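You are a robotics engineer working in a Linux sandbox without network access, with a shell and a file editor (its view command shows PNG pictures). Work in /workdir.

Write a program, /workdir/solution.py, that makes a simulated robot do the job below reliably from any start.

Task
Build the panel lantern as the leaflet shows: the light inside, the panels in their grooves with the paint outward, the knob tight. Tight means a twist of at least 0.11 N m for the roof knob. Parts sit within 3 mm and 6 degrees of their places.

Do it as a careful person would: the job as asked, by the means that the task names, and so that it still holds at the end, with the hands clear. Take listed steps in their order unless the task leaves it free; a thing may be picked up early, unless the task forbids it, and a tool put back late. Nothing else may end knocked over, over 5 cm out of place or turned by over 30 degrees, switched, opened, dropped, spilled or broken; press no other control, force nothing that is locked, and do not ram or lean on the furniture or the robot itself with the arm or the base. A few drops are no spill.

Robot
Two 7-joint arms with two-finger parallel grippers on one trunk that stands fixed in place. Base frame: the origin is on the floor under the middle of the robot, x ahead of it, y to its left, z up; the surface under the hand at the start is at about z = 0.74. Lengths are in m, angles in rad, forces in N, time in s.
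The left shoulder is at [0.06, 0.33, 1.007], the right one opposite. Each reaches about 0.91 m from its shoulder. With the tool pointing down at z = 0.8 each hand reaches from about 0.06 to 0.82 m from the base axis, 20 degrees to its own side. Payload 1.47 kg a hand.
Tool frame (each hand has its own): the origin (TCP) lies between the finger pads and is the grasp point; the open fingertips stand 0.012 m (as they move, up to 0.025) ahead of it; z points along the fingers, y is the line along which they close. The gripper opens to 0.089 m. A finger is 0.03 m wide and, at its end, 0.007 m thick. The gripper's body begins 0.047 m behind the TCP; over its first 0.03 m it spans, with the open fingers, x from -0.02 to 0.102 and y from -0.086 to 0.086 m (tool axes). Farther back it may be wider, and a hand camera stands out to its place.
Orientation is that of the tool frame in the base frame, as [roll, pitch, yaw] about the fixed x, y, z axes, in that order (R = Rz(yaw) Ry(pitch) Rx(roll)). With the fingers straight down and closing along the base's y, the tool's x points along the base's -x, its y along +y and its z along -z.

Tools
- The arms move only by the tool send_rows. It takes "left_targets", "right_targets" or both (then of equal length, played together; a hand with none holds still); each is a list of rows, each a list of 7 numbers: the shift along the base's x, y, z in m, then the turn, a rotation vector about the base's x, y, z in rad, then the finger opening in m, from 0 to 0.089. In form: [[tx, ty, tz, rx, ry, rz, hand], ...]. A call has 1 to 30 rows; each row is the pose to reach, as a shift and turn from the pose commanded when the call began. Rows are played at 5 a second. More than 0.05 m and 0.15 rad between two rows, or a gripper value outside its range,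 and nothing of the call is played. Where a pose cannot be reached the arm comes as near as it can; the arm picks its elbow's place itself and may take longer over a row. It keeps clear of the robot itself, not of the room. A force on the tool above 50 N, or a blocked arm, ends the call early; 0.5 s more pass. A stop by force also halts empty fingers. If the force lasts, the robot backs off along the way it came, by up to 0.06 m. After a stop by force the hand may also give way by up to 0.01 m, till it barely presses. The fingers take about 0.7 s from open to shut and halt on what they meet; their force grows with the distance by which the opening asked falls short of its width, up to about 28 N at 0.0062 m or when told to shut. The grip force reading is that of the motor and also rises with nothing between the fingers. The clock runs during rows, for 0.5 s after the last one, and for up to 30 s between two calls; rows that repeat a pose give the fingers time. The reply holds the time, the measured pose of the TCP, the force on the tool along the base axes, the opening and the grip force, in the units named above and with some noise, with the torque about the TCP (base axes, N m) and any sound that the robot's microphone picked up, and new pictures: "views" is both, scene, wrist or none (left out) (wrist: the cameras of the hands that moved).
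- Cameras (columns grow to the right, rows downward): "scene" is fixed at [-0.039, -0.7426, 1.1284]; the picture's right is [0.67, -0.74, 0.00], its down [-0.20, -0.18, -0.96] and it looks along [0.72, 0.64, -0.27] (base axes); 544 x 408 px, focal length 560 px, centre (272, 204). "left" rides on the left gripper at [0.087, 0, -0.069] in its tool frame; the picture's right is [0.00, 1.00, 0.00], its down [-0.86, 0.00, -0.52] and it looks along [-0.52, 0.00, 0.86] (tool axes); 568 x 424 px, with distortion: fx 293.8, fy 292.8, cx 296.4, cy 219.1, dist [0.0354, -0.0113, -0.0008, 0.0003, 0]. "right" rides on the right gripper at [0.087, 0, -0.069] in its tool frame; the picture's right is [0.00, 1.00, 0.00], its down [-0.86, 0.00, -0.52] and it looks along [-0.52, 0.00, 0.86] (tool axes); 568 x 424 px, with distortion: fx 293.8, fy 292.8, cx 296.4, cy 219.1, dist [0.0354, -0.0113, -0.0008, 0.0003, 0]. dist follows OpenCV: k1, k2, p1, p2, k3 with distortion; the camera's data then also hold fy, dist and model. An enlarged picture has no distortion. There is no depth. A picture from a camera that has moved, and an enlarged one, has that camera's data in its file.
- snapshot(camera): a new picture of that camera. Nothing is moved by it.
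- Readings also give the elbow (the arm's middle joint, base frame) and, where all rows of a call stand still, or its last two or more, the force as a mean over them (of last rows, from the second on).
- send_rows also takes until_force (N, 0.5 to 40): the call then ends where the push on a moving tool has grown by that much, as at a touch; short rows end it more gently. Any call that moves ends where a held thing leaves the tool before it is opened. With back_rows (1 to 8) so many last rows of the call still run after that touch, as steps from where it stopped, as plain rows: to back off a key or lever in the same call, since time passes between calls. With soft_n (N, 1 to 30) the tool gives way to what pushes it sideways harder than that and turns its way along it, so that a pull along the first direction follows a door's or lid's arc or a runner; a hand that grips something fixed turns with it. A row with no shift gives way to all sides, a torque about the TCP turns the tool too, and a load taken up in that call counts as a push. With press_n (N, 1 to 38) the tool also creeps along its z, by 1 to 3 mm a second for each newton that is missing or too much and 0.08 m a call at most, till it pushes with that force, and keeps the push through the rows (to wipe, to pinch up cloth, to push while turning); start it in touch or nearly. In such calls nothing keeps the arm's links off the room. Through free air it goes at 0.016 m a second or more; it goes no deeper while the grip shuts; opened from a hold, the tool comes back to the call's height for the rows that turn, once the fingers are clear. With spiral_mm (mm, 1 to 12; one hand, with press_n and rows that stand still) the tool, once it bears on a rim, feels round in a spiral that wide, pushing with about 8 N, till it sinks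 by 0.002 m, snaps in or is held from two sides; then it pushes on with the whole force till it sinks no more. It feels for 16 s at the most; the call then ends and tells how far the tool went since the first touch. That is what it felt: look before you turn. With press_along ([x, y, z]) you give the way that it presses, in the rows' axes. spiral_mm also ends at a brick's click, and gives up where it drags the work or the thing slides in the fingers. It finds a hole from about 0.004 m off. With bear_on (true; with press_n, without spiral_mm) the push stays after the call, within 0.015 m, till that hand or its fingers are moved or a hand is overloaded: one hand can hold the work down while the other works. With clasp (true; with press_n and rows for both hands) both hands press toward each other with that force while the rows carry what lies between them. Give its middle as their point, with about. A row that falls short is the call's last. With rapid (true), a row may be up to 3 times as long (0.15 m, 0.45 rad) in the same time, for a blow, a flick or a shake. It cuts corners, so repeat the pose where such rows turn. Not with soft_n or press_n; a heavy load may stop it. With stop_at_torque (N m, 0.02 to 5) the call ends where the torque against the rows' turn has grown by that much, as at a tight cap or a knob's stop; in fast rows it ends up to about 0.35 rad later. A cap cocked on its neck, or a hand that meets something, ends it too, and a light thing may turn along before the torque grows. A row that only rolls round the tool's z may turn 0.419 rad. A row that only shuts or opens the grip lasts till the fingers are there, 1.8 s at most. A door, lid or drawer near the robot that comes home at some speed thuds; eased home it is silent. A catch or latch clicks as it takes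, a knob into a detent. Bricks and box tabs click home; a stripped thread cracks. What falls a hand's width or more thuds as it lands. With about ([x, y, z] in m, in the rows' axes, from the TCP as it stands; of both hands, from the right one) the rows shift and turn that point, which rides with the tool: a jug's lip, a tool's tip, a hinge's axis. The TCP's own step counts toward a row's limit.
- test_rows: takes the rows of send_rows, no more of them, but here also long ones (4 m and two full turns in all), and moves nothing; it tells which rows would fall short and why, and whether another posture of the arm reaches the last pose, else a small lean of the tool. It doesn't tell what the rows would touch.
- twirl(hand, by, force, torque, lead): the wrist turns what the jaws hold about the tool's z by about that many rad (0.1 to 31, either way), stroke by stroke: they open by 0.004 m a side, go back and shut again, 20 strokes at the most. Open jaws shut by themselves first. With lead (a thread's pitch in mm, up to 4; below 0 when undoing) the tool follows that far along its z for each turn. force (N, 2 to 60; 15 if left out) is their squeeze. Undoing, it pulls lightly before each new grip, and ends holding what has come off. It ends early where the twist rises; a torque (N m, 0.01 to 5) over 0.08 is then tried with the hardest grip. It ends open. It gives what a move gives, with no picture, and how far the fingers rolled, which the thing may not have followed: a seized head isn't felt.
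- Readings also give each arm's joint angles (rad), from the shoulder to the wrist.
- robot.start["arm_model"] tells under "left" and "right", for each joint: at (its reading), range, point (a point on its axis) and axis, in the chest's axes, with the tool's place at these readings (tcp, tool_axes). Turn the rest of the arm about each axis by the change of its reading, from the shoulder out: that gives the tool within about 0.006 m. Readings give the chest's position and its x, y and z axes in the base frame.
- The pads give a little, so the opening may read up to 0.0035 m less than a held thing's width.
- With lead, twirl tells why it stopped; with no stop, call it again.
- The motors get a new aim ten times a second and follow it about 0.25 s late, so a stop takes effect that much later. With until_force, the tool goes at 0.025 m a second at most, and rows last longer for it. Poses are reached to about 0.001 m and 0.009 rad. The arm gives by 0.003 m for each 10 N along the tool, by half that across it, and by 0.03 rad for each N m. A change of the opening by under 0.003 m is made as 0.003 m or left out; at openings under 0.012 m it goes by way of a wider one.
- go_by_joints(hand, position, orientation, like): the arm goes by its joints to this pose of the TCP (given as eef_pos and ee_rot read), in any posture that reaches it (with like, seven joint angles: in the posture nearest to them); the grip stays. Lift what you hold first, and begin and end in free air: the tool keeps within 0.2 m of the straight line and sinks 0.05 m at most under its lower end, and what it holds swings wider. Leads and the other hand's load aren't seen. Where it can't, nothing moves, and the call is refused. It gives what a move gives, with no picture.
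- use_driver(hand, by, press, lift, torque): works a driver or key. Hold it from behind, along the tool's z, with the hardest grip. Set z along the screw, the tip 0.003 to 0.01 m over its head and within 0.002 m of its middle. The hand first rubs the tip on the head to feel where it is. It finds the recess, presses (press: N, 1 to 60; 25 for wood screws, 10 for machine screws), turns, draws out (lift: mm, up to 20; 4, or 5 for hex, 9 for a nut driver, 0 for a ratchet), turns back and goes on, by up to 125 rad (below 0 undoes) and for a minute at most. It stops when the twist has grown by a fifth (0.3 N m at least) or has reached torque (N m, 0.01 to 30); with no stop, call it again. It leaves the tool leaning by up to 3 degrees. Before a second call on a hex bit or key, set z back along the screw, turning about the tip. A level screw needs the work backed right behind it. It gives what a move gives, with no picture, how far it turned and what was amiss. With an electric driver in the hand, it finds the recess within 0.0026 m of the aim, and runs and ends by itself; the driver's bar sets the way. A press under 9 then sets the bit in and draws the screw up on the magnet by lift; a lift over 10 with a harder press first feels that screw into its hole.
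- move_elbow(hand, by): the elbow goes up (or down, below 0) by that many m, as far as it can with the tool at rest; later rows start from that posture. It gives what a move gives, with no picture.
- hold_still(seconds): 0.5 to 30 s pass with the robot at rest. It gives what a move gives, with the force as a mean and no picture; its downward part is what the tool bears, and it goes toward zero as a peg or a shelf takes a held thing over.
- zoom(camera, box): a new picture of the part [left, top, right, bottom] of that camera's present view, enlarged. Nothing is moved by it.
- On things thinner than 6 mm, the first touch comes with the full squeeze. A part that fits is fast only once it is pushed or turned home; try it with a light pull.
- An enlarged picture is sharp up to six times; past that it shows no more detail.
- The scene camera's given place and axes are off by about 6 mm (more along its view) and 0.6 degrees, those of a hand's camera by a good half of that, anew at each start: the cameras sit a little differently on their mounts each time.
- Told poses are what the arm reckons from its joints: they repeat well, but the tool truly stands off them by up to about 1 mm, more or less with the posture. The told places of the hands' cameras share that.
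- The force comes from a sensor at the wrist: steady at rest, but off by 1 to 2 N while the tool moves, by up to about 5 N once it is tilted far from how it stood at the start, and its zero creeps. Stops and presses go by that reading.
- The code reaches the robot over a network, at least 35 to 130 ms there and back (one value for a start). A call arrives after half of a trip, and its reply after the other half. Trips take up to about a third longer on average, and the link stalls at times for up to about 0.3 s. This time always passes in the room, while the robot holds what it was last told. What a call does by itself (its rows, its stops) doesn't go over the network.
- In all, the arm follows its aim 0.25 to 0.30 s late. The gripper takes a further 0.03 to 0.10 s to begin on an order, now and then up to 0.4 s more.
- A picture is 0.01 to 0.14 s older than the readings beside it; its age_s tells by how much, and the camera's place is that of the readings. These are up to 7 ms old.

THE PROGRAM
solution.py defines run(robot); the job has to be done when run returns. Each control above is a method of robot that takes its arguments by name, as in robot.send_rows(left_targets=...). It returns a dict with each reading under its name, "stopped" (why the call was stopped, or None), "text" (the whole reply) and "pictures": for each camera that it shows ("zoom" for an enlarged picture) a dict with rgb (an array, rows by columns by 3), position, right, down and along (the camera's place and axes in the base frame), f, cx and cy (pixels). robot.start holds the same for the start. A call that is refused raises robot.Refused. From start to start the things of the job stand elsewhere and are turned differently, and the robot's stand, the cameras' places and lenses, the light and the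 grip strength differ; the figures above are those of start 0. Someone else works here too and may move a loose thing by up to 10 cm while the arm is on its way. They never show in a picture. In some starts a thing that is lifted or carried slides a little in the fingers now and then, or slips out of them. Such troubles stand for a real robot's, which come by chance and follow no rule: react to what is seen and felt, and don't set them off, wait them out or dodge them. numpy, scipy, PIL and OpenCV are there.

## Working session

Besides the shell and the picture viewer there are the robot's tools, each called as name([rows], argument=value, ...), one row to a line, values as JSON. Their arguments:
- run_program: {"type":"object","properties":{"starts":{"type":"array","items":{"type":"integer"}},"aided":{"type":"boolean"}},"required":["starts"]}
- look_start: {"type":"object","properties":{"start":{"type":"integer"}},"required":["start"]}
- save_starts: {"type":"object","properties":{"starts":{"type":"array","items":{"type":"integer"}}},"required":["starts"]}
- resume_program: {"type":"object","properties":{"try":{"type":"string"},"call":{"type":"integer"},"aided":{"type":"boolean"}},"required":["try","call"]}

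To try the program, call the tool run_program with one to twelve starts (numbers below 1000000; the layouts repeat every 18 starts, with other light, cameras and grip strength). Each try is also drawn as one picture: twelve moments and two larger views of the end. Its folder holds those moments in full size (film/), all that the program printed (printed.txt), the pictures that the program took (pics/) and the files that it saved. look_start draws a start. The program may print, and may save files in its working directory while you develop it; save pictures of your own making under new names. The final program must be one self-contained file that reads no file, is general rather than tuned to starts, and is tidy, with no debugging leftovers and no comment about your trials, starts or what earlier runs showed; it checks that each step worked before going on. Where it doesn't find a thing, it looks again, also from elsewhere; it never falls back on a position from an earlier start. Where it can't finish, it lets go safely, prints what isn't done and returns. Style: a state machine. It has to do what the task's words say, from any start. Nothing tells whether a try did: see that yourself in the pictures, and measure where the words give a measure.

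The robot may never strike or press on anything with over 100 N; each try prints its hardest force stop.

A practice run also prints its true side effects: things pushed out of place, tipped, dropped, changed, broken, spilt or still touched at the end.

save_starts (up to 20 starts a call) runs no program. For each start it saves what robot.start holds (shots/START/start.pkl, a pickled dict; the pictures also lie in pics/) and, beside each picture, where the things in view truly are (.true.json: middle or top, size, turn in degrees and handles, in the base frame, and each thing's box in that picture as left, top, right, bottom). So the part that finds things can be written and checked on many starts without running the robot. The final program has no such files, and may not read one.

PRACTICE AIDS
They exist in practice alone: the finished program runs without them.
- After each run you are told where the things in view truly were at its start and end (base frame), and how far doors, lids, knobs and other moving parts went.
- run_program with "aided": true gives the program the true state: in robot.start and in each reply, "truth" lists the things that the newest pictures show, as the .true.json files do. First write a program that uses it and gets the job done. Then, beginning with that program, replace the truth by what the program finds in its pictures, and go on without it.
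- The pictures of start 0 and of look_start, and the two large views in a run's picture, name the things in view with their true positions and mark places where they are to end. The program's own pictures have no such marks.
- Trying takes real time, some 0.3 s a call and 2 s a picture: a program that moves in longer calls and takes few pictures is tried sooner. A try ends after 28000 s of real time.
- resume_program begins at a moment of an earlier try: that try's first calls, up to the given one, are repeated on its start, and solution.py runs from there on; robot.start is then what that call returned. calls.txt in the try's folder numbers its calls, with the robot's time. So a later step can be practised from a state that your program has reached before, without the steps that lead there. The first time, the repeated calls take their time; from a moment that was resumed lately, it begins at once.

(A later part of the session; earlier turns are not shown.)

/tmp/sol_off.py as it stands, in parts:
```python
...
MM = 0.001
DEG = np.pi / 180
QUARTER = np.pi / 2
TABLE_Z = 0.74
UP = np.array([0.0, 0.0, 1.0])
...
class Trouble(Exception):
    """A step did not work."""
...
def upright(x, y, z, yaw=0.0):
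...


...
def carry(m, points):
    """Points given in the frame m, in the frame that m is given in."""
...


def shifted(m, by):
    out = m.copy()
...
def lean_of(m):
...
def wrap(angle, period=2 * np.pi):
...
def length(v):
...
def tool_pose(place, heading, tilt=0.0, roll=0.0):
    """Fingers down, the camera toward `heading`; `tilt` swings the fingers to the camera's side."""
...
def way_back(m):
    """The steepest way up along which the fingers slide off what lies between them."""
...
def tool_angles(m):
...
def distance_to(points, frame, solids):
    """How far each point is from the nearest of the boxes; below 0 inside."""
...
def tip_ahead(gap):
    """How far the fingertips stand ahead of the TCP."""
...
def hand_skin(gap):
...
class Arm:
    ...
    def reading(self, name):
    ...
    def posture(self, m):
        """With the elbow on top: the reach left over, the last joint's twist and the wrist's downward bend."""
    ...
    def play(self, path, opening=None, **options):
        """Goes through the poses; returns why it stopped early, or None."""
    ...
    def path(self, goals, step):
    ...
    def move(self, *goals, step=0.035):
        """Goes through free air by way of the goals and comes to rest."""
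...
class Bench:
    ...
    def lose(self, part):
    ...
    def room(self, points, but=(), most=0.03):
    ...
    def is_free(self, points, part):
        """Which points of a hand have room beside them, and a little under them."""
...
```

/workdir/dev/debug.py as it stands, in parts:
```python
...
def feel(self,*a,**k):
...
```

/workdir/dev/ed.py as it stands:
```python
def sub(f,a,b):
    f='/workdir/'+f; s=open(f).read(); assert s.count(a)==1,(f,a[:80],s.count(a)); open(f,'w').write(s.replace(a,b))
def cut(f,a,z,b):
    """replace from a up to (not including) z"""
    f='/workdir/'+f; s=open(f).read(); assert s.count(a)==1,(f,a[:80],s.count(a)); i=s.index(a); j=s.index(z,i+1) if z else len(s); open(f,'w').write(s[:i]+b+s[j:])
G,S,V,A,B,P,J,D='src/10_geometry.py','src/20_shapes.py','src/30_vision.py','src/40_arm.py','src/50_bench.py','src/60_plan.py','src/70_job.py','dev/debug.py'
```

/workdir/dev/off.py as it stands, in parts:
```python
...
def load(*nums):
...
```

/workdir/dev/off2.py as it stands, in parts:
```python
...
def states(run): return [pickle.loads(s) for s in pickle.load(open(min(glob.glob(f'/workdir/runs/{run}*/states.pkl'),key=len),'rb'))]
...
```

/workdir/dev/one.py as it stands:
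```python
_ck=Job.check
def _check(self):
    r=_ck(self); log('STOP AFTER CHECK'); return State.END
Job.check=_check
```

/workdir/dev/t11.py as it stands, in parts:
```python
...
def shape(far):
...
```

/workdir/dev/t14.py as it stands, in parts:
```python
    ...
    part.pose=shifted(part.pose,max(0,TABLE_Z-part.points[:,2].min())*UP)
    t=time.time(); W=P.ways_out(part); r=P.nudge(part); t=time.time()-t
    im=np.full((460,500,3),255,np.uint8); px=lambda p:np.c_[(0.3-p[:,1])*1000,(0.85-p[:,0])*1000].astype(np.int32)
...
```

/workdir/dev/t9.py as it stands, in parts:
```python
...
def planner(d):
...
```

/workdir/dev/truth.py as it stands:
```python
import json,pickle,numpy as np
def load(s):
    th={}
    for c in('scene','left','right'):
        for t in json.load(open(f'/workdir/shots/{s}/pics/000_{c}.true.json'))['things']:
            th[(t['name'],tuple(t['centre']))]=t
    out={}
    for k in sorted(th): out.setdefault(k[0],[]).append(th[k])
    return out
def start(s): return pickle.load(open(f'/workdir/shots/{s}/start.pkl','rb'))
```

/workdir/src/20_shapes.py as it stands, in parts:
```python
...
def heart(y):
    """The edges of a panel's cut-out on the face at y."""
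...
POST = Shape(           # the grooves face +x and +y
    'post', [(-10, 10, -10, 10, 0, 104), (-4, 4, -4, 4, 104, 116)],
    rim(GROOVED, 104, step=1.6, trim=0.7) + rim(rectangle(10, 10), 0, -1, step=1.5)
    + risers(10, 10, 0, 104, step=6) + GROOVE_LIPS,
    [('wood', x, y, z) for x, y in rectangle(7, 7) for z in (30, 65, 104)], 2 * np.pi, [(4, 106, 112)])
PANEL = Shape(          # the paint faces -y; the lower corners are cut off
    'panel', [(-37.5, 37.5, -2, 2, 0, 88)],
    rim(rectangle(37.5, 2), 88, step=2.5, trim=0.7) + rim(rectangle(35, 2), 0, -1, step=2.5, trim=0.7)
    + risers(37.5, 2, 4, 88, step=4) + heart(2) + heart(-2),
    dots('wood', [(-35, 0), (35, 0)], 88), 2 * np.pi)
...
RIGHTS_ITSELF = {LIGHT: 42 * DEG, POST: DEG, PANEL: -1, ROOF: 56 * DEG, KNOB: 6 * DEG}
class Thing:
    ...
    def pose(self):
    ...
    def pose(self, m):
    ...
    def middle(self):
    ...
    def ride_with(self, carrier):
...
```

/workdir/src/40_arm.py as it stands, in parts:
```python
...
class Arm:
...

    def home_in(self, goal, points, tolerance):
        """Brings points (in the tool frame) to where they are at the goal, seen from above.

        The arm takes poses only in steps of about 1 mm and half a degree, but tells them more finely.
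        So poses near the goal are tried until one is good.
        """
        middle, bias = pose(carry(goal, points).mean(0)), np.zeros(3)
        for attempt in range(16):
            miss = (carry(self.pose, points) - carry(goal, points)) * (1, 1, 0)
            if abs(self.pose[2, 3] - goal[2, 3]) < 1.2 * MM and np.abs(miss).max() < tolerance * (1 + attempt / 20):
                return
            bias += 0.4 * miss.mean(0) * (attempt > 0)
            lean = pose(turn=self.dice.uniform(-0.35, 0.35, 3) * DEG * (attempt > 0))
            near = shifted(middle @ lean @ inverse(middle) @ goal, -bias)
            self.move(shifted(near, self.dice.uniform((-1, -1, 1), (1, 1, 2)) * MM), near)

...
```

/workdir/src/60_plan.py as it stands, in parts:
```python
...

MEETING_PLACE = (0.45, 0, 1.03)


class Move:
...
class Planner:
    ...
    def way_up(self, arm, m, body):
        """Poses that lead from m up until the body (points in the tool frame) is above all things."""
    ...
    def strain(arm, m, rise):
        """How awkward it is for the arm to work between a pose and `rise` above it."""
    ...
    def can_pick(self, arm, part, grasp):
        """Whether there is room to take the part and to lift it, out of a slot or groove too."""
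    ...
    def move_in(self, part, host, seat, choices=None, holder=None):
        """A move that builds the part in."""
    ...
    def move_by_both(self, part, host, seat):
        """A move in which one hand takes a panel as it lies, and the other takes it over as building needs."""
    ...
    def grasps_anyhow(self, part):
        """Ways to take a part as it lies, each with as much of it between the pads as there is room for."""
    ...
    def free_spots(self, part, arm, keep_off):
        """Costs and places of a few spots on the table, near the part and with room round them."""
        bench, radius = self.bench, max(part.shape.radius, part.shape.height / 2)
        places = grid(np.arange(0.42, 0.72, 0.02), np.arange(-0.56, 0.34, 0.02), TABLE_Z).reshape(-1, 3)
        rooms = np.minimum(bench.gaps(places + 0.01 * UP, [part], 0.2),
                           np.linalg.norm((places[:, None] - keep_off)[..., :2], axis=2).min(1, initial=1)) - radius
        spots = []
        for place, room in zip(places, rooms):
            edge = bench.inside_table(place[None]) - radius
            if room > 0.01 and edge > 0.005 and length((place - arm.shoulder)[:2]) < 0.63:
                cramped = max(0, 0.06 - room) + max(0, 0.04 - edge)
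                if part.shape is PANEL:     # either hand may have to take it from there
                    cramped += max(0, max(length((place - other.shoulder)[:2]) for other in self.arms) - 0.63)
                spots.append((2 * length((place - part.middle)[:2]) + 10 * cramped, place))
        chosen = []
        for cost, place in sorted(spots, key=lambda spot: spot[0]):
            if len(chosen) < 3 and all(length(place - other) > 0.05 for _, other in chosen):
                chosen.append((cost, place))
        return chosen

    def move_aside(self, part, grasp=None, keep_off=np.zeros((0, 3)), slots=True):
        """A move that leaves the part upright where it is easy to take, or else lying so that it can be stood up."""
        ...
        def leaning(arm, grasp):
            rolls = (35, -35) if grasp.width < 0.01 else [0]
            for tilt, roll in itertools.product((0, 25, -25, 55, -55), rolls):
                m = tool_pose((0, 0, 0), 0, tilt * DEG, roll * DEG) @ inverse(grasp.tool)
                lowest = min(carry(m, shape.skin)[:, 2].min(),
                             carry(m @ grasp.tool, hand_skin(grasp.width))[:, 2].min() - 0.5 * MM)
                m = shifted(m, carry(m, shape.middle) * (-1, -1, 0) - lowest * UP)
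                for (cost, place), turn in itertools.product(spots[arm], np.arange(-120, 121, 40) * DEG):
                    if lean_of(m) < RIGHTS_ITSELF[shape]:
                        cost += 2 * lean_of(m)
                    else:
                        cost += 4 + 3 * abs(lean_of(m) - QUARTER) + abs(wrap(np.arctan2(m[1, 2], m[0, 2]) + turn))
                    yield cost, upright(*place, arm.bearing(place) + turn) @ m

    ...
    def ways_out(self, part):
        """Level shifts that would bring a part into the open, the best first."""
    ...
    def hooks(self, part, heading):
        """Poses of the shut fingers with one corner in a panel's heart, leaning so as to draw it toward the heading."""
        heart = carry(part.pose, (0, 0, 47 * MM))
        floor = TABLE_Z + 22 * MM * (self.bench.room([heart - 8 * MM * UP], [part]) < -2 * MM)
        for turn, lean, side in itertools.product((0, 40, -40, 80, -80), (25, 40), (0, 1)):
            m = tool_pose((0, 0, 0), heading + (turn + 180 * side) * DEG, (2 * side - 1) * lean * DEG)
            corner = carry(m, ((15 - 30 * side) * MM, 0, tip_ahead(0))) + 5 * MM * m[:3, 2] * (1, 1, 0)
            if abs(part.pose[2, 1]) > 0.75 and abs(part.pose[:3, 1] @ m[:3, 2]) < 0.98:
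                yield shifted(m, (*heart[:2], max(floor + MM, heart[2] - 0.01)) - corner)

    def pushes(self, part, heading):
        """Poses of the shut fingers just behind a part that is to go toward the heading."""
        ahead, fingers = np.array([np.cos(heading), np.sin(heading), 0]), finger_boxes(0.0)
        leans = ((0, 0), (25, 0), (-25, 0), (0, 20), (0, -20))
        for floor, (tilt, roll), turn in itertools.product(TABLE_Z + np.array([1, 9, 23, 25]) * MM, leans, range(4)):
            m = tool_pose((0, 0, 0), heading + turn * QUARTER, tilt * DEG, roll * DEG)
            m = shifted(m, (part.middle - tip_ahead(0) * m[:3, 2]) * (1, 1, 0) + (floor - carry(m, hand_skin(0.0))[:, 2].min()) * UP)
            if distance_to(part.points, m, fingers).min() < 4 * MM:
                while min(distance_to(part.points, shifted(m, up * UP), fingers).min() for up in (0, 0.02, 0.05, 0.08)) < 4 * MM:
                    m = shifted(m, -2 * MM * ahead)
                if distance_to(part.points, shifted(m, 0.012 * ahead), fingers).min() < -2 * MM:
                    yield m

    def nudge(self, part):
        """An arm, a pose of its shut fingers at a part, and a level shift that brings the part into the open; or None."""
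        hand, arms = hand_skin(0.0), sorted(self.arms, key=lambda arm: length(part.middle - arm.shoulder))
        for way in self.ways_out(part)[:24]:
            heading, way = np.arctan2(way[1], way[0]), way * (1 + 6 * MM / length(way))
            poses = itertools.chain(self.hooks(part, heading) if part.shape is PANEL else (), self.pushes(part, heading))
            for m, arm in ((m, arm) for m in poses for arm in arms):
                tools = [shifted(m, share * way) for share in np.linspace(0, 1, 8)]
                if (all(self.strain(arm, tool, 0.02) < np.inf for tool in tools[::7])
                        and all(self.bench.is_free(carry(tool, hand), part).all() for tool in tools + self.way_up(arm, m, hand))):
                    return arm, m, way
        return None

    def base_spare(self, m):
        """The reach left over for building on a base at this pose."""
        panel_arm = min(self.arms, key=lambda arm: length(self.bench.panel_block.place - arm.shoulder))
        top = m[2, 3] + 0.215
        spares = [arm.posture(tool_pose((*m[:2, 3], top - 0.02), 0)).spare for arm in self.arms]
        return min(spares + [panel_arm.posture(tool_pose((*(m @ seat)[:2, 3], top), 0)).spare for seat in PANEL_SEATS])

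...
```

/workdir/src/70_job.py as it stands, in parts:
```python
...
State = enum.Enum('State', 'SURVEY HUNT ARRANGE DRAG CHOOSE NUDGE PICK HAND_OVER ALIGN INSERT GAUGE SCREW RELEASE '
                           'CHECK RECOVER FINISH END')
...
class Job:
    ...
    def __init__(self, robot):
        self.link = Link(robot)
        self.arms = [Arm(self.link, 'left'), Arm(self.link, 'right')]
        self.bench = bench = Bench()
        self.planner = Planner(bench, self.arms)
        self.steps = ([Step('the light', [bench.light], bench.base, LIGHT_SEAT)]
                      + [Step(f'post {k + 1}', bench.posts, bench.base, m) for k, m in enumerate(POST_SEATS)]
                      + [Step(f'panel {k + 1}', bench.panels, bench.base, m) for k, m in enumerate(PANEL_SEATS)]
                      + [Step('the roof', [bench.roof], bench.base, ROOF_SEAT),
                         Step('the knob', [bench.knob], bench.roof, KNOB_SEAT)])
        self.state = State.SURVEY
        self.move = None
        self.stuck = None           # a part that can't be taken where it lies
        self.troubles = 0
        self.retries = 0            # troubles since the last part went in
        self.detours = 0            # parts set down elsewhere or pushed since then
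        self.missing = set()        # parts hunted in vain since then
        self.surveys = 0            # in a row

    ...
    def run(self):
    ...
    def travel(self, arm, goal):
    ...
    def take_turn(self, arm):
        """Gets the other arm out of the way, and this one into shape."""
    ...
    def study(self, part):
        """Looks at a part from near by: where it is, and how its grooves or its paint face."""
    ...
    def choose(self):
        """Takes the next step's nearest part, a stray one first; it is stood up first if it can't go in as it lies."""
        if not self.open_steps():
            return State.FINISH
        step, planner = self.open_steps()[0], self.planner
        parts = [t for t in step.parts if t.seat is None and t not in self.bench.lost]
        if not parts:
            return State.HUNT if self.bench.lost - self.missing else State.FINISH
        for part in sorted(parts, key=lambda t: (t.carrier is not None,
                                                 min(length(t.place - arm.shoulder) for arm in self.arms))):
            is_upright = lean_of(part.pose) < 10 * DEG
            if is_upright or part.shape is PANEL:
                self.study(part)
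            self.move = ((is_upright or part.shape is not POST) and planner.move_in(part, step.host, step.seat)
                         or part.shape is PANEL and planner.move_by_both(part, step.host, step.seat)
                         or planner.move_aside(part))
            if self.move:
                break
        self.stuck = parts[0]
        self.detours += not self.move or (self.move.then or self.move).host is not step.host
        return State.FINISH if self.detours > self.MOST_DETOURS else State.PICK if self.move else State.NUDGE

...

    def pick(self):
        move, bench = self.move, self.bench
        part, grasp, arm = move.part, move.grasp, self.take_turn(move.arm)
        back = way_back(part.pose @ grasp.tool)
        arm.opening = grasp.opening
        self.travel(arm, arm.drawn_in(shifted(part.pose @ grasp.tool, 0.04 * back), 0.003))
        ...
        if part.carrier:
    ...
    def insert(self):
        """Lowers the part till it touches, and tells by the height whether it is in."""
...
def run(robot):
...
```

```bash
cd /workdir && cat dev/t13.py; python3 lg.py 032_start117 373 392 'zoom|fit |PAINT' | cut -c1-130; python3 lg.py 032_start117 419 432 'zoom|fit |PAINT' | cut -c1-130; python3 ev.py 032_start108 | cut -c1-1100
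```

```text
from t9 import *
import os
for run,call in (('028_start13',274),('028_start14',245),('028_start14',403),('028_start15',695),('028_start6',319),('028_start8',1023),('028_start9',448),('028_start12',523),('028_start15',468)):
    d=[s for s in states(run) if s['call']==call and s['state']=='CHOOSE'][0]; b,P=planner(d)
    part=[p for p in b.panels if p.carrier is None and p not in b.lost and lean_of(p.pose)>10*DEG][-1]
    part.pose=shifted(part.pose,max(0,TABLE_Z-part.points[:,2].min())*UP)
    G=P.grasps_anyhow(part); ok=[(a,k) for a in P.arms for k in G if P.strain(a,part.pose@k.tool,.025)<np.inf]
    hand=[(a,k) for a,k in ok if all(b.is_free(carry(shifted(part.pose@k.tool,s*way_back(part.pose@k.tool)),hand_skin(k.opening)),part).all() for s in (0,.015,.03))]
    cp=[(a,k) for a,k in hand if P.can_pick(a,part,k)]
    print(run,call,part.middle.round(3),'grasps',len(G),'reach',len(ok),'hand free',len(hand),'pick',len(cp),'room %.1f'%(b.room(part.points,[part])*1000),'lifted',[round(b.room(part.points+h*UP,[part])*1000,1) for h in(.03,.06,.09,.12)])
373 LOCATE panel merit 0.66 cloud 1980 mid 726 3 742 lean 90 T -0.6 0.1 -0.4 y180 t90
373 HUNT panel 3 
373 ARRANGE panel 3 
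373 CHOOSE panel 3 
374 send l 15  at 476.3 68.4 965.1 -5.7 30.1 -0.2 F [0.5 0.  0. ] Tz 0.01 gap 88.8 
376 send l 8  at 694.8 -2.4 957.6 -1.8 29.8 -0.3 F [ 0.5 -0.3  0. ] Tz 0.04 gap 88.8 
377 NUDGE panel 3 
378 send l 17  at 380.0 420.1 1078.9 -0.6 30.0 -0.0 F [ 0.  -0.2  0. ] Tz 0.03 gap 88.8 
379 send r 24  at 541.7 76.6 911.2 157.7 -25.0 -0.2 F [ 1.6 -0.9  1.5] Tz 0.0 gap 0.0 
380 send r 25 u6 at 542.4 76.0 788.0 157.7 -25.0 -0.2 F [ 1.2 -0.9  0.8] Tz 0.02 gap 0.0 
381 send r 20 u3 at 542.1 76.0 780.9 157.7 -25.0 -0.2 F [ 0.6 -0.9  1.4] Tz 0.02 gap 0.0 STOP row 10 (right hand): the force on th
382 send r 2  at 542.1 76.3 782.0 157.7 -25.0 -0.2 F [ 1.1 -0.7  1. ] Tz 0.01 gap 0.0 
383 send r 7 u4 at 512.3 88.8 781.3 157.7 -25.0 -0.2 F [ 1.3 -1.   1.1] Tz 0.02 gap 0.0 
384 send r 20 u3 at 512.5 88.6 777.2 157.7 -25.0 -0.2 F [ 1.  -0.8  1.3] Tz -0.01 gap 0.0 STOP row 8 (right hand): the force on th
385 send r 2  at 512.7 89.0 778.0 157.7 -25.0 -0.2 F [ 1.1 -0.8  0.8] Tz 0.01 gap 0.0 
386 send r 7 u4 at 482.9 100.3 777.8 157.7 -25.0 -0.2 F [ 1.1 -1.1  0.7] Tz 0.03 gap 0.0 
387 send r 20 u3 at 482.9 101.0 768.7 157.7 -25.0 -0.2 F [ 1.1 -0.7  1. ] Tz 0.01 gap 0.0 STOP row 11 (right hand): the force on t
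388 send r 2  at 482.7 101.1 769.8 157.7 -25.0 -0.2 F [ 1.2 -0.7  0.9] Tz 0.0 gap 0.0 
389 send r 7 u4 at 453.3 112.3 769.2 157.7 -25.0 -0.2 F [ 1.1 -1.   1. ] Tz 0.02 gap 0.0 
390 send r 2  at 458.0 111.4 771.5 157.7 -25.0 -0.2 F [ 1.  -1.1  0.9] Tz 0.03 gap 0.0 
390 SURVEY panel 3 
391 send r 29  at 509.6 -250.0 1109.8 -0.2 30.1 -0.1 F [ 1.1 -1.1  0.8] Tz 0.07 gap 0.0 
419 NUDGE panel 3 
420 send l 17  at 379.5 420.1 1078.9 -0.5 30.2 0.0 F [ 0.4 -0.4  0.2] Tz 0.03 gap 88.8 
421 send r 24  at 542.3 75.7 911.1 157.5 -25.1 0.2 F [ 0.8 -1.5  0.3] Tz 0.06 gap 0.0 
422 send r 25 u6 at 542.4 75.7 788.2 157.5 -25.1 0.1 F [ 0.9 -1.2  1. ] Tz 0.04 gap 0.0 
423 send r 20 u3 at 542.3 75.9 781.1 157.4 -25.1 0.2 F [ 0.8 -1.6  0.9] Tz 0.06 gap 0.0 STOP row 10 (right hand): the force on the
424 send r 2  at 542.5 75.9 782.2 157.5 -25.1 0.1 F [ 1.  -1.3  1. ] Tz 0.05 gap 0.0 
425 send r 7 u4 at 512.4 87.5 782.2 157.5 -25.1 0.1 F [ 0.9 -1.2  0.4] Tz 0.04 gap 0.0 
426 send r 20 u3 at 512.6 87.6 777.4 157.4 -25.1 0.2 F [ 1.  -1.5  1.1] Tz 0.05 gap 0.0 STOP row 7 (right hand): the force on the 
427 send r 2  at 512.7 87.9 778.2 157.5 -25.1 0.1 F [ 1.  -1.4  0.6] Tz 0.05 gap 0.0 
428 send r 7 u4 at 482.8 99.9 778.3 157.5 -25.1 0.1 F [ 1.1 -1.3  0.5] Tz 0.04 gap 0.0 
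429 send r 20 u3 at 483.1 100.1 768.6 157.5 -25.1 0.1 F [ 0.9 -1.   0.7] Tz 0.04 gap 0.0 STOP row 11 (right hand): the force on th
430 send r 2  at 483.0 100.1 769.8 157.5 -25.1 0.1 F [ 1.2 -1.3  0.6] Tz 0.04 gap 0.0 
431 send r 7 u4 at 452.9 112.5 769.5 157.5 -25.1 0.1 F [ 1.5 -1.2  0.5] Tz 0.03 gap 0.0 
432 send r 2  at 458.4 110.3 771.5 157.5 -25.1 0.1 F [ 0.8 -1.4  0.5] Tz 0.06 gap 0.0 
432 SURVEY panel 3 
47 DRAG; 58 >light; 89 >post; 113 >post; x12.5; 154 >post; 188 L 0.52/0.81 mid 490 -56 763 lean 106 T -0.3 -0.3 -0.6 y1 t106; 188 post lean 106 to table lean 90 w 20 ov 27; 222 L 0.46/0.83 mid 519 -199 751 lean 90 T -0.5 -0.5 -0.5 y-50 t90; 222 post lean 90 to table lean 0 w 20 ov 20; 237 >post; x11.8; 279 >post; 306 >panel; 341 L 0.76/0.79 mid 576 67 772 lean 90 T -0.7 -0.2 0.3 y0 t90; 343 panel lean 90 to hand right then base w 4 ov 24; 378 panel lean 9 to base w 4 ov 28; 408 >panel; 442 L 0.70/0.75 mid 596 -24 791 lean 57 T -0.3 -0.3 0.2 y-180 t56; 448 >panel; x46.5; x46.6; x46.1; 513 !the base is not where it was; x45.0; x45.0; x44.5; 580 !the panel is not where it was; 615 L 0.55/0.55/0.57 mid 576 -15 789 lean 55 T 13.0 -2.1 0.5 y180 t55; 618 NUDGE; 618 !there is no way to take the panel; 714 L 0.47/0.56/0.37/0.18/0.18/0.17/0.46/0.52/0.47 mid 588 -28 797 lean 125 T 1.4 11.0 -7.5 y-0 t55; 717 !the panel is not where it was; 752 L 0.27/0.55/0.57 mid 587 -28 797 lean 126 T 1.8 11.0 -7.4 y-0 t55; 754 NUDGE; 754 !there is no way to take the panel; 789 L 0.42/0.57/0.60 mid 582 -21 793
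```

```bash
cd /workdir && python3 - <<'E'
import glob,subprocess
def near(run,c):
    fs=sorted(glob.glob(f'runs/{run}/ov_*.jpg'),key=lambda f:abs(int(f.split('_')[-1][:-4])-c)); return fs[0]
print(subprocess.run(['python3','mont.py','/tmp/m.png','3','0.5',near('032_start117',375),near('032_start117',377),near('032_start109',345),near('032_start109',351),near('032_start114',462),near('032_start108',1080)]))
E
```

```text
CompletedProcess(args=['python3', 'mont.py', '/tmp/m.png', '3', '0.5', 'runs/032_start117/ov_375.jpg', 'runs/032_start117/ov_377.jpg', 'runs/032_start109/ov_345.jpg', 'runs/032_start109/ov_351.jpg', 'runs/032_start114/ov_462.jpg', 'runs/032_start108/ov_1080.jpg'], returncode=0)
```

View /tmp/m.png

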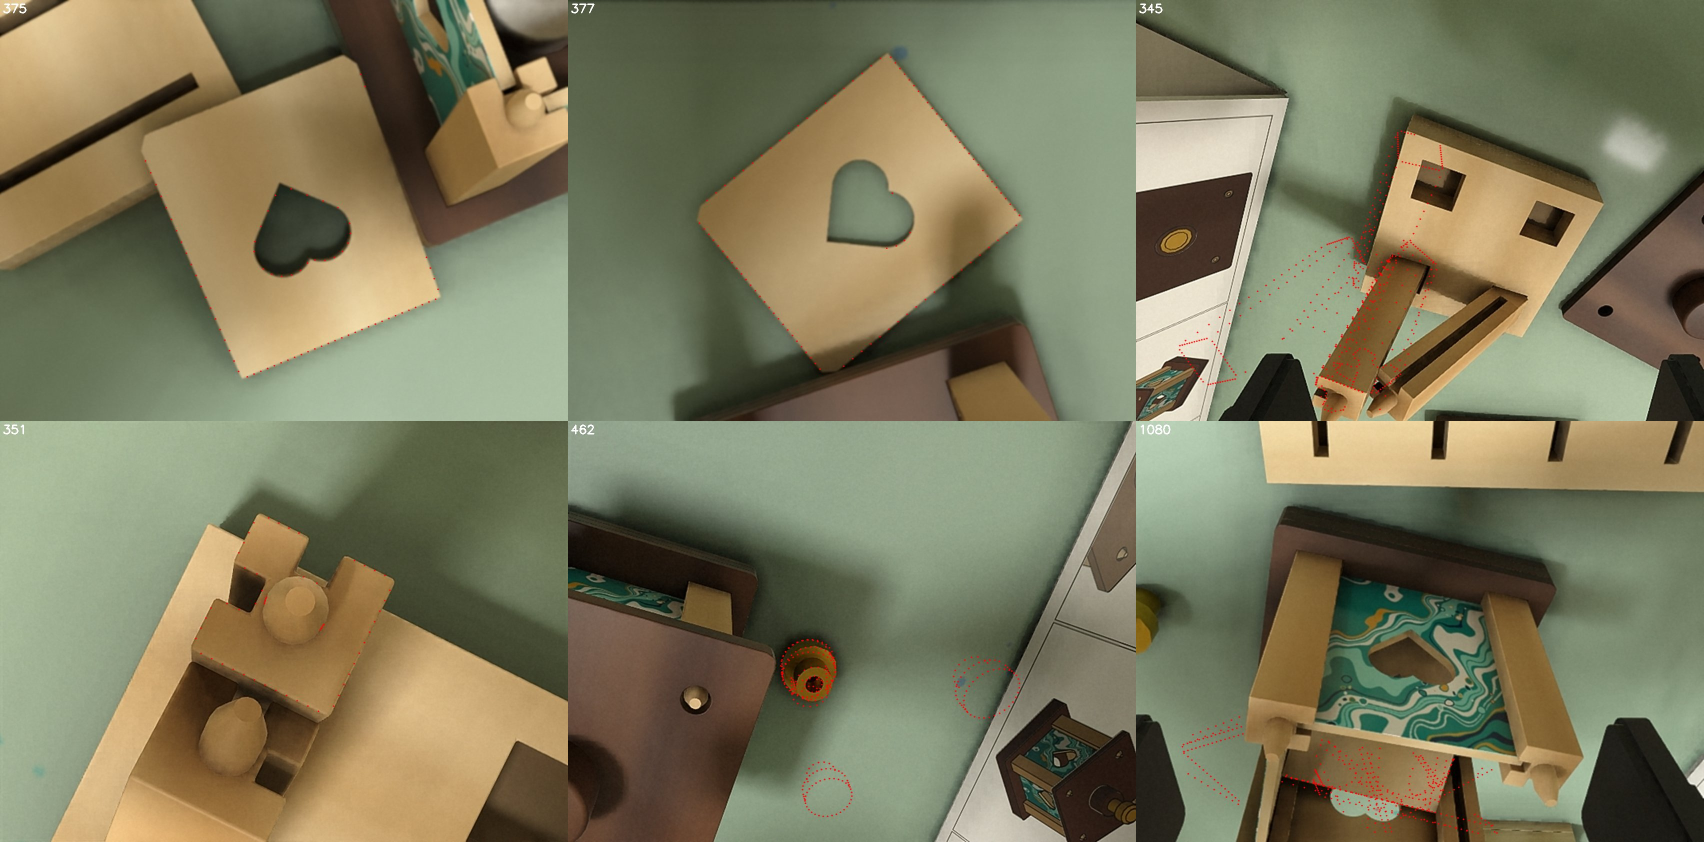

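```bash
cd /workdir && sed -n '/^def hand_boxes/,/^def way_back/p;/^def finger_boxes/,/^$/p;/^def tip_ahead/,/^$/p' src/20_shapes.py | head -50; cat > dev/t15.py <<'E'
from t9 import *
for run,call,kind in (('032_start114',464,'knob'),('032_start116',468,'knob'),('032_start116',424,'knob'),('032_start117',377,'panel'),('032_start109',314,'post'),('032_start108',448,'panel')):
    d=[s for s in states(run) if s['call']<=call and s['state']=='CHOOSE'][-1]; b,P=planner(d)
    for part in [p for p in b.parts if p.shape.name==kind and p.seat is None and p not in b.lost and (p.carrier is None or kind=='post')]:
        G=P.grasps_anyhow(part); ok=[(a,k) for a in P.arms for k in G if P.strain(a,part.pose@k.tool,.025)<np.inf]
        free=lambda k:all(b.is_free(carry(shifted(part.pose@k.tool,s*way_back(part.pose@k.tool)),hand_skin(k.opening)),part).all() for s in (0,.015,.03))
        hand=[(a,k) for a,k in ok if free(k)]
        cp=[(a,k) for a,k in hand if P.can_pick(a,part,k)]
        print(run,call,part.middle.round(3),'lean %d'%np.degrees(lean_of(part.pose)),'axis %d'%np.degrees(np.arctan2(part.pose[1,2],part.pose[0,2])),'grasps',len(G),'free',sum(map(free,G)),'reach',len(ok),'both',len(hand),'pick',len(cp),'room %.1f'%(b.room(part.points,[part])*1000),'lifted',[round(b.room(part.points+h*UP,[part])*1000,1) for h in(.03,.06,.09,.12)])
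        if len(cp)<3:
            print('   free ones:',[(np.degrees(tool_angles(part.pose@k.tool)).round().astype(int).tolist(),[(round(p.spare*1000),round(p.twist,1),round(p.bend,1)) for p in (a.posture(part.pose@k.tool) for a in P.arms)]) for k in G if free(k)][:6])
E
cd dev && python3 t15.py 2>&1 | sed 's/np.float64//g'
```

```text
032_start114 464 [ 0.694 -0.014  0.756] lean 179 axis -168 grasps 132 free 7 reach 94 both 0 pick 0 room 26.3 lifted [(28.4), (30.0), (27.4), (26.4)]
   free ones: [([11, -20, 0], [(-73, (0.7), (1.7)), (-77, (-0.2), (1.7))]), ([-19, -20, 0], [(-91, (0.2), (1.7)), (-55, (-0.7), (1.6))]), ([-49, -40, 0], [(-172, (-0.4), (2.0)), (-51, (-1.2), (1.7))]), ([-49, -30, 0], [(-128, (-0.3), (1.9)), (-32, (-1.2), (1.6))]), ([-139, 40, 0], [(-77, (-2.0), (1.7)), (-164, (-2.9), (2.0))]), ([161, 30, 0], [(-134, (-3.0), (1.9)), (-88, (2.4), (1.8))])]
032_start116 468 [ 0.681 -0.376  0.754] lean 90 axis -4 grasps 22 free 20 reach 4 both 4 pick 4 room 30.0 lifted [(30.0), (30.0), (30.0), (30.0)]
032_start116 424 [ 0.702 -0.332  0.753] lean 72 axis 115 grasps 45 free 23 reach 27 both 11 pick 11 room 11.5 lifted [(15.7), (30.0), (30.0), (30.0)]
032_start117 377 [0.544 0.077 0.755] lean 105 axis -163 grasps 0 free 0 reach 0 both 0 pick 0 room -0.5 lifted [(10.7), (10.7), (10.7), (17.5)]
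   free ones: []
032_start117 377 [0.726 0.003 0.742] lean 89 axis -51 grasps 6 free 2 reach 0 both 0 pick 0 room -0.9 lifted [(7.3), (22.8), (22.9), (24.2)]
   free ones: [([-52, 10, 0], [(-11, (-0.5), (1.2)), (-19, (-1.4), (1.3))]), ([128, -10, 0], [(-11, (2.7), (1.2)), (-19, (1.8), (1.3))])]
032_start109 314 [ 0.739 -0.246  0.807] lean 8 axis 4 grasps 62 free 25 reach 6 both 6 pick 0 room -10.9 lifted [(-2.1), (-5.0), (-6.4), (20.1)]
   free ones: [([6, -8, 0], [(-204, (0.8), (1.6)), (-11, (-0.0), (1.6))]), ([6, 2, 0], [(-171, (0.8), (1.4)), (36, (-0.0), (1.1))]), ([6, 12, 0], [(-141, (0.9), (1.3)), (81, (-0.0), (0.8))]), ([6, 22, 0], [(-113, (0.9), (1.2)), (122, (-0.0), (0.5))]), ([6, 32, 0], [(-89, (1.0), (1.0)), (158, (-0.0), (0.2))]), ([6, 42, 0], [(-69, (1.1), (0.9)), (186, (-0.0), (-0.1))])]
032_start109 314 [ 0.694 -0.251  0.797] lean 146 axis -174 grasps 100 free 43 reach 12 both 10 pick 10 room -11.9 lifted [(11.0), (27.6), (30.0), (30.0)]
032_start108 448 [ 0.596 -0.024  0.791] lean 56 axis -112 grasps 10 free 4 reach 0 both 0 pick 0 room -3.5 lifted [(-1.3), (-1.3), (-0.5), (24.9)]
   free ones: [([171, -1, -56], [(-55, (-2.6), (2.1)), (221, (3.1), (-0.1))]), ([-9, 1, 56], [(-55, (0.5), (2.1)), (221, (-0.1), (-0.1))]), ([171, -1, -56], [(-71, (-2.6), (2.1)), (206, (3.1), (0.0))]), ([-9, 1, 56], [(-71, (0.5), (2.1)), (206, (-0.1), (0.0))])]
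```

```bash
cd /workdir && grep -n "def hand_boxes" -B14 -A26 src/*.py | sed 's/^src.[0-9a-z_]*.py.//' ; python3 - <<'E'
import pickle
s=pickle.load(open('shots/5/start.pkl','rb'))
print({k:v for k,v in s['arm_model']['left'].items() if k=='range'})
E
```

```text
166-    for s in (1, -1):
167-        spans += [(-15, 15, s * g, s * (g + 7), tip - 52, tip),
168-                  (-10, 10, s * g, s * (g + 15), tip - 50, tip - 12),
169-                  (-14, 14, s * g, s * (g + 22), tip - 60, tip - 42),
170-                  (-9, 9, s * g, s * (g + 38), tip - 72, tip - 52),
171-                  (-9, 9, s * g, s * (55 + 0.72 * g), tip - 100, tip - 61)]
172-    return boxes(*spans)
173-
174-
175-HAND_BOXES = boxes((-30, 30, -52, 52, -160, -47), (-56, -30, -20, 20, -118, -72),
176-                   (66, 104, -22, 22, -102, -58), (30, 80, -8, 8, -125, -82), (-45, 45, -45, 45, -290, -160))
177-HAND_SKIN = skin(HAND_BOXES, 12 * MM)
178-
179-
180:def hand_boxes(gap):
181-    return np.concatenate([finger_boxes(gap), HAND_BOXES])
182-
183-
184-@functools.cache
185-def hand_skin(gap):
186-    return np.concatenate([skin(finger_boxes(gap)), HAND_SKIN])
187-
{'range': [[-3.05433, 3.05433], [-2.02458, 2.05949], [-3.05433, 3.05433], [-0.05236, 3.15905], [-3.05433, 3.05433], [-1.65806, 3.10669], [-3.05433, 3.05433]]}
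```

```bash
cd /workdir && cat > dev/t16.py <<'E'
from t9 import *
d=[s for s in states('032_start109') if s['call']<=314 and s['state']=='CHOOSE'][-1]; b,P=planner(d)
part=[p for p in b.posts if p.seat is None and lean_of(p.pose)>2][0]
print({a.side:P.free_spots(part,a,np.zeros((0,3))) for a in P.arms})
G=P.grasps_anyhow(part)
for a in P.arms:
    for k in G:
        if P.strain(a,part.pose@k.tool,.025)<np.inf and P.can_pick(a,part,k): print(a.side,np.degrees(tool_angles(part.pose@k.tool)).round(),'axis in tool',k.tool[2,:3].round(2),(k.pads[:3,3]*1000).round(),round(k.cost,2))
print(P.move_aside(part))
# feasibility of standing a lying part up, by distance and axis direction
for t in b.all:
    if t is not b.leaflet: b.lost.add(t)
for part in (b.knob,b.posts[0],b.light):
    b.lost.discard(part); part.ride_with(None); row=[]
    for dist in (.45,.5,.55,.6,.65):
        s=''
        for ax in (0,45,90,135,180):
            m=upright(0,0,0,np.radians(ax))@pose(turn=(0,QUARTER,0)); m=shifted(m,np.array([.06+dist,-.33,TABLE_Z])-carry(m,part.shape.middle)*(1,1,0)-carry(m,part.shape.skin)[:,2].min()*UP); part.pose=m
            mv=P.move_aside(part); s+='-' if not mv else 'U' if lean_of(mv.seat)<RIGHTS_ITSELF[part.shape] else 'l'
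        row.append('%.2f %s'%(dist,s))
    print(part.shape.name,row); b.lost.add(part)
E
cd dev && time python3 t16.py 2>&1 | sed 's/np.float64//g'
```

```text
{'left': [((1.4344180357758098), array([0.56, 0.2 , 0.74])), ((1.4873979204577479), array([0.62, 0.2 , 0.74])), ((1.5967568574127853), array([0.68, 0.22, 0.74]))], 'right': []}
right [ 6. 16.  0.] axis in tool [-0.77  0.    0.64] [ 0.  0. 84.] 0.48
right [ 6. 26.  0.] axis in tool [-0.87  0.    0.5 ] [ 0.  0. 84.] 0.71
right [ 6. -4.  0.] axis in tool [-0.5   0.    0.87] [ 0.  0. 52.] 0.16
right [6. 6. 0.] axis in tool [-0.64  0.    0.77] [ 0.  0. 52.] 0.05
right [ 6. 16.  0.] axis in tool [-0.77  0.    0.64] [ 0.  0. 52.] 0.11
right [ 6. 26.  0.] axis in tool [-0.87  0.    0.5 ] [ 0.  0. 52.] 0.48
right [ 6. -4.  0.] axis in tool [-0.5   0.    0.87] [ 0.  0. 20.] 0.22
right [6. 6. 0.] axis in tool [-0.64  0.    0.77] [ 0.  0. 20.] 0.28
right [ 6. 16.  0.] axis in tool [-0.77  0.    0.64] [ 0.  0. 20.] 0.47
right [ 6. 26.  0.] axis in tool [-0.87  0.    0.5 ] [ 0.  0. 20.] 0.65
None
knob ['0.45 UUUUU', '0.50 UUUUl', '0.55 UUUUl', '0.60 lUUUl', '0.65 llUUl']
post ['0.45 UUUUU', '0.50 UUUUl', '0.55 UUUUl', '0.60 lUUUl', '0.65 llUUl']
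light ['0.45 UUUUU', '0.50 UUUUU', '0.55 UUUUU', '0.60 UUUUU', '0.65 UUUUU']
real	0m52.888s
user	0m53.002s
sys	0m0.081s
```

```bash
cd /workdir && grep -n "stuck\|nudge" dev/debug.py; cat > dev/e16.py <<'E'
import sys; sys.path.insert(0,'dev')
from ed import *
# planner
sub(P,"if room > 0.01 and edge > 0.005 and","if room + radius - part.shape.radius > 0.01 and edge > 0.005 and")
sub(P,"""                        cost += 4 + 3 * abs(lean_of(m) - QUARTER) + abs(wrap(np.arctan2(m[1, 2], m[0, 2]) + turn))
""","""                        across = abs(wrap(np.arctan2(m[1, 2], m[0, 2]) + turn))
                        cost += 4 + 3 * abs(lean_of(m) - QUARTER) + abs(across - 100 * DEG * (shape is not PANEL))
""")
sub(P,"""MEETING_PLACE = (0.45, 0, 1.03)
""","""MEETING_PLACE = (0.45, 0, 1.03)
Slide = collections.namedtuple('Slide', 'part arm start way is_hooked')
""")
cut(P,"        for turn, lean, side in itertools.product((0, 40, -40, 80, -80), (25, 40), (0, 1)):","    def pushes",
"""        normal = part.pose[:3, 1] * np.sign(part.pose[2, 1])
        for turn, lean, side in itertools.product((0, 40, -40, 80, -80), (25, 40, 10), (-1, 1)):
            m = tool_pose((0, 0, 0), heading + (turn + 90 * (side + 1)) * DEG, side * lean * DEG)
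            corner = carry(m, (-15 * MM * side, 0, tip_ahead(0))) + 5 * MM * m[:3, 2] * (1, 1, 0)
            if part.shape is PANEL and normal[2] > 0.7 and side * normal @ m[:3, 0] > 0.3:
                yield shifted(m, (*heart[:2], max(floor + MM, heart[2] - 0.01)) - corner)

""")
cut(P,"        leans = ((0, 0), (25, 0), (-25, 0), (0, 20), (0, -20))","    def base_spare",
'''        leans = ((0, 0), (25, 0), (-25, 0), (0, 20), (0, -20))
        for floor, (tilt, roll), turn in itertools.product(TABLE_Z + np.array([1, 9, 23, 25]) * MM, leans, range(4)):
            m = tool_pose((0, 0, 0), heading + turn * QUARTER, tilt * DEG, roll * DEG)
            m = shifted(m, (part.middle - tip_ahead(0) * m[:3, 2]) * (1, 1, 0) + (floor - carry(m, hand_skin(0.0))[:, 2].min()) * UP)
            if distance_to(part.points, m, fingers).min() < 4 * MM:
                while min(distance_to(part.points, shifted(m, up * UP), fingers).min() for up in (0, 0.02, 0.05, 0.08)) < 4 * MM:
                    m = shifted(m, -2 * MM * ahead)
                for aside in (0, 0.012, -0.012)[:1 + turn % 2 * 2]:
                    if distance_to(part.points, shifted(m, 0.012 * ahead + aside * np.cross(UP, ahead)), fingers).min() < -2 * MM:
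                        yield shifted(m, aside * np.cross(UP, ahead))

    def slide(self, part):
        """A way to slide a part into the open with the shut fingers, or None."""
        hand, arms = hand_skin(0.0), sorted(self.arms, key=lambda arm: length(part.middle - arm.shoulder))
        for way in self.ways_out(part)[:24]:
            heading, way = np.arctan2(way[1], way[0]), way * (1 + 6 * MM / length(way))
            for m, arm, is_hooked in ((m, arm, poses == self.hooks) for poses in (self.hooks, self.pushes)
                                      for m in poses(part, heading) for arm in arms):
                tools = [shifted(m, share * way) for share in np.linspace(0, 1, 8)]
                if (all(self.strain(arm, tool, 0.02) < np.inf for tool in tools[::7])
                        and all(self.bench.is_free(carry(tool, hand), part).all() for tool in tools + self.way_up(arm, m, hand))):
                    return Slide(part, arm, m, way, is_hooked)
        return None

''')
# job
sub(J,"        self.stuck = None           # a part that can't be taken where it lies\n","        self.slide = None           # for a part that can't be taken where it lies\n")
cut(J,"        for part in sorted(parts, key=lambda t: (t.carrier is not None,","    def pick(self)",
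'''        parts.sort(key=lambda t: (t.carrier is not None, min(length(t.place - arm.shoulder) for arm in self.arms)))
        for part in np.roll(parts, -(self.detours // 3)):
            is_upright = lean_of(part.pose) < 10 * DEG
            if is_upright or part.shape is PANEL:
                self.study(part)
            self.move = ((is_upright or part.shape is not POST) and planner.move_in(part, step.host, step.seat)
                         or part.shape is PANEL and planner.move_by_both(part, step.host, step.seat)
                         or planner.move_aside(part))
            self.slide = None if self.move or part.carrier else planner.slide(part)
            if self.move or self.slide:
                self.detours += not self.move or (self.move.then or self.move).host is not step.host
                return State.FINISH if self.detours > self.MOST_DETOURS else State.PICK if self.move else State.NUDGE
        for part in parts:
            self.bench.lose(part)
        raise Trouble(f'there is no way to take a part for {step.name}')

    def nudge(self):
        """Slides a part that can't be taken where it lies into the open."""
        part, arm, start, way, is_hooked = self.slide
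        self.take_turn(arm).opening = 0.0
        self.travel(arm, shifted(start, 0.016 * UP))
        self.bench.lose(part)
        if arm.feel(shifted(start, -4 * MM * UP), force=3, step=MM):
            arm.move(shifted(arm.aim, 0.8 * MM * UP))
        for _ in range(3):
            if arm.wipe(way / 3, force=8) if is_hooked else arm.feel(shifted(arm.aim, way / 3), force=4):
                break
        arm.move(shifted(arm.aim, -5 * MM * way / length(way) + 2 * MM * UP))
        part.pose = shifted(part.pose, (arm.aim - start)[:3, 3] * (1, 1, 0))
        return State.SURVEY

''')
sub(A,"    def home_in(",'''    def wipe(self, by, force):
        """Goes level while it bears down lightly; tells whether a touch stopped it."""
        press = float(max(1, 3 + self.reading('contact_force')[2]))
        return self.play(self.path([shifted(self.aim, by)], length(by) / 30), until_force=force,
                         press_n=press, press_along=[0, 0, -1]) is not None

    def home_in(''')
E
python3 dev/e16.py; python3 build.py dev 032_start117 373 CHOOSE +dev/one.py; sed -i 's/P.nudge(part)/P.slide(part)/; s/a,m,w=r/_,a,m,w,_h=r/' dev/t14.py; sed -i "s/for run,call in (.*/for run,call in (('028_start13',274),('028_start14',245),('028_start14',403),('028_start15',695),('028_start6',319),('028_start8',1023),('028_start9',448),('032_start117',373)):/" dev/t14.py; cd dev; python3 t14.py
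```

```text
['CHOOSE']
028_start13 274 14 ('right', array([-67., -25.,   0.]), array([ 37., -89.,   0.]), '10 mm from heart') 0.8s
028_start14 245 8 ('right', array([158., -25.,   0.]), array([-33.,  14.,   0.]), '14 mm from heart') 0.7s
028_start14 403 7 ('right', array([162., -25.,  -0.]), array([-33., -14.,   0.]), '15 mm from heart') 0.7s
028_start15 695 40 ('left', array([112., -25.,   0.]), array([-14.,  33.,   0.]), '13 mm from heart') 0.8s
028_start6 319 10 None 28.8s
028_start8 1023 11 ('left', array([ 85., -25.,   0.]), array([25., 25.,  0.]), '15 mm from heart') 2.9s
028_start9 448 15 ('left', array([-100.,   40.,    0.]), array([36.,  0.,  0.]), '10 mm from heart') 0.7s
032_start117 373 12 ('left', array([108., -25.,   0.]), array([14., 33.,  0.]), '15 mm from heart') 0.7s
```

View /tmp/m.png

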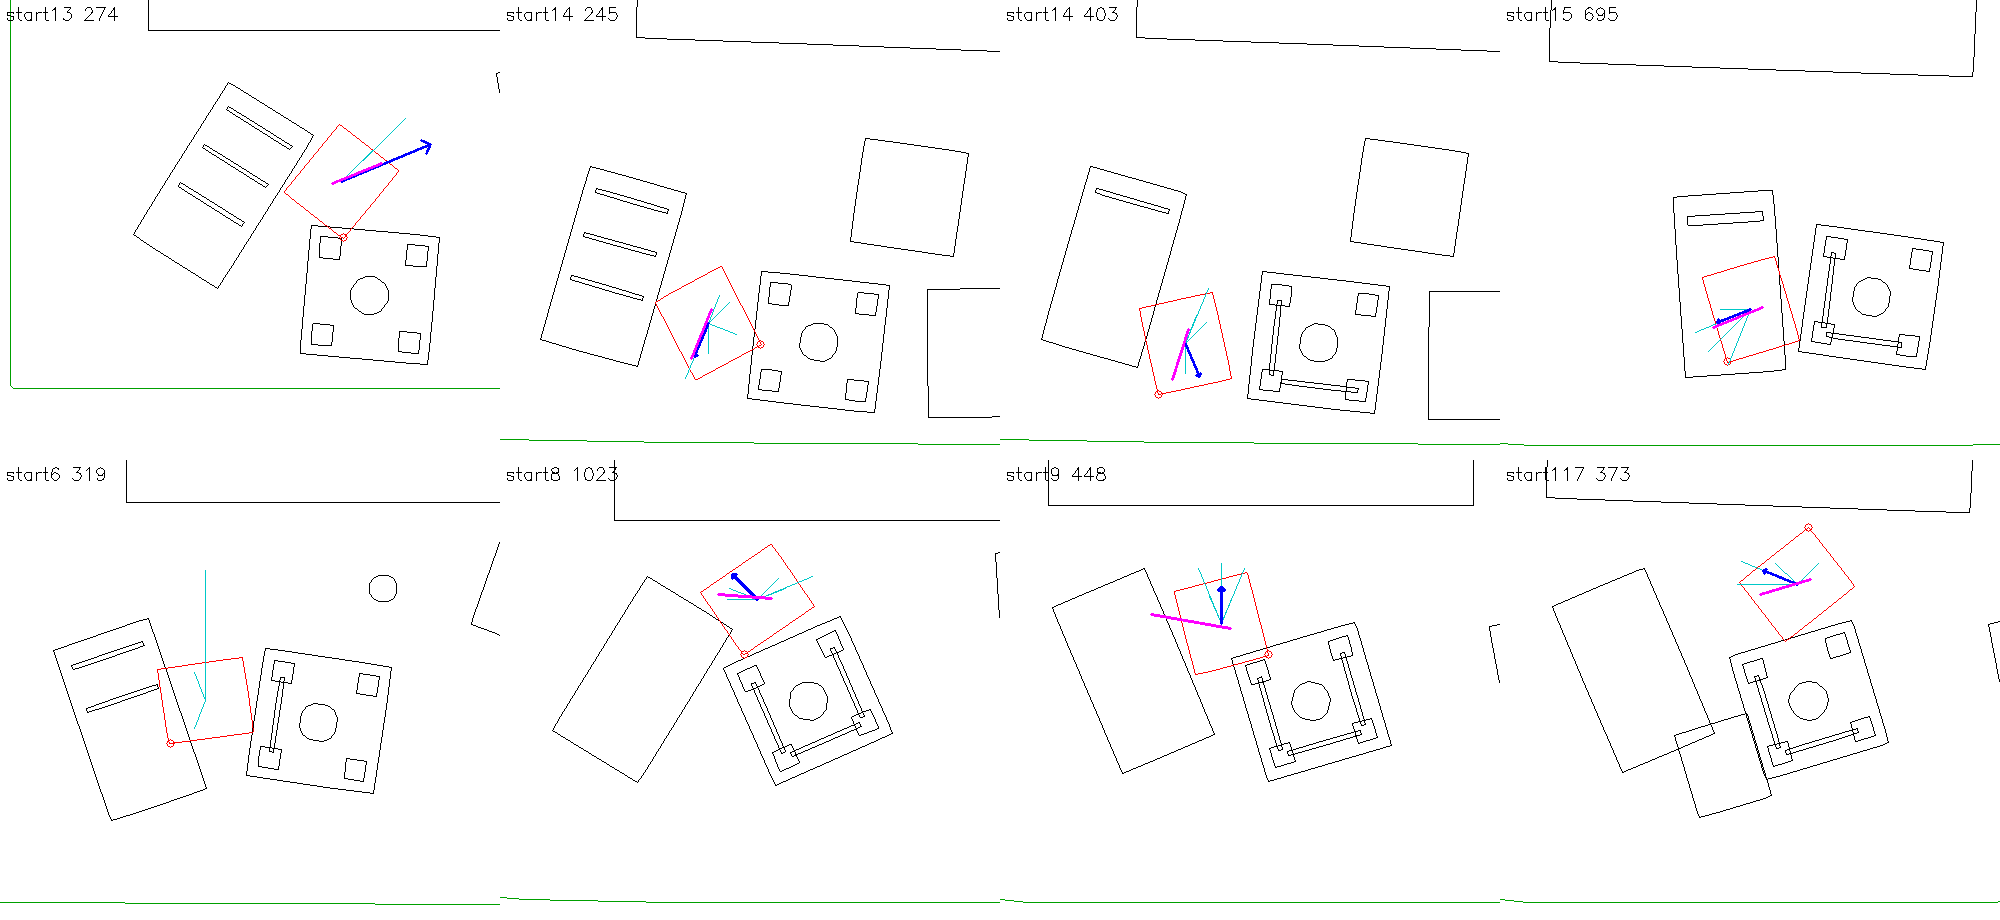

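resume_program(try="032_start117", call=373, aided=true)

```text
start 117: the program ran to its end; ended at 766 s after 78 calls; force stops 0; side effects: none; picture: runs/033_start117/film.png
truly, at the start (base frame, m): lantern base middle [0.629, -0.02, 0.751], turned -168.0 degrees; battery tea light middle [0.479, 0.265, 0.758], turned -89.0 degrees; grooved post middle [0.608, -0.225, 0.806], turned -79.0 degrees; grooved post middle [0.619, -0.284, 0.806], turned 101.0 degrees; grooved post middle [0.667, -0.214, 0.806], turned 11.0 degrees; grooved post middle [0.678, -0.273, 0.806], turned -169.0 degrees; poured panel middle [0.576, 0.14, 0.792], turned -67.0 degrees; poured panel middle [0.62, 0.158, 0.792], turned -67.0 degrees; poured panel middle [0.659, 0.175, 0.792], turned -67.0 degrees; poured panel middle [0.703, 0.193, 0.792], turned -67.0 degrees; lantern roof middle [0.489, -0.316, 0.76], turned 93.0 degrees; roof knob middle [0.663, -0.399, 0.754], turned -88.0 degrees; slotted block middle [0.64, 0.166, 0.751], turned -67.0 degrees
truly, at the end (base frame, m): lantern base middle [0.61, -0.009, 0.751], turned -163.0 degrees; battery tea light middle [0.609, -0.009, 0.774], turned -132.0 degrees; grooved post middle [0.639, 0.044, 0.806], turned -163.0 degrees; grooved post middle [0.556, 0.019, 0.806], turned -73.0 degrees; grooved post middle [0.581, -0.063, 0.806], turned 17.0 degrees; grooved post middle [0.664, -0.038, 0.806], turned 107.0 degrees; poured panel middle [0.598, 0.032, 0.806], turned -163.0 degrees; poured panel middle [0.623, -0.05, 0.806], turned 17.0 degrees; poured panel middle [0.568, -0.023, 0.806], turned -73.0 degrees; poured panel middle [0.725, 0.003, 0.742], turned 38.0 degrees; lantern roof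 middle [0.489, -0.316, 0.76], turned 93.0 degrees; slotted block middle [0.64, 0.167, 0.751], turned -67.0 degrees; post block middle [0.643, -0.249, 0.752], turned -79.0 degrees; lantern leaflet middle [0.898, 0.036, 0.873], turned -91.0 degrees
```

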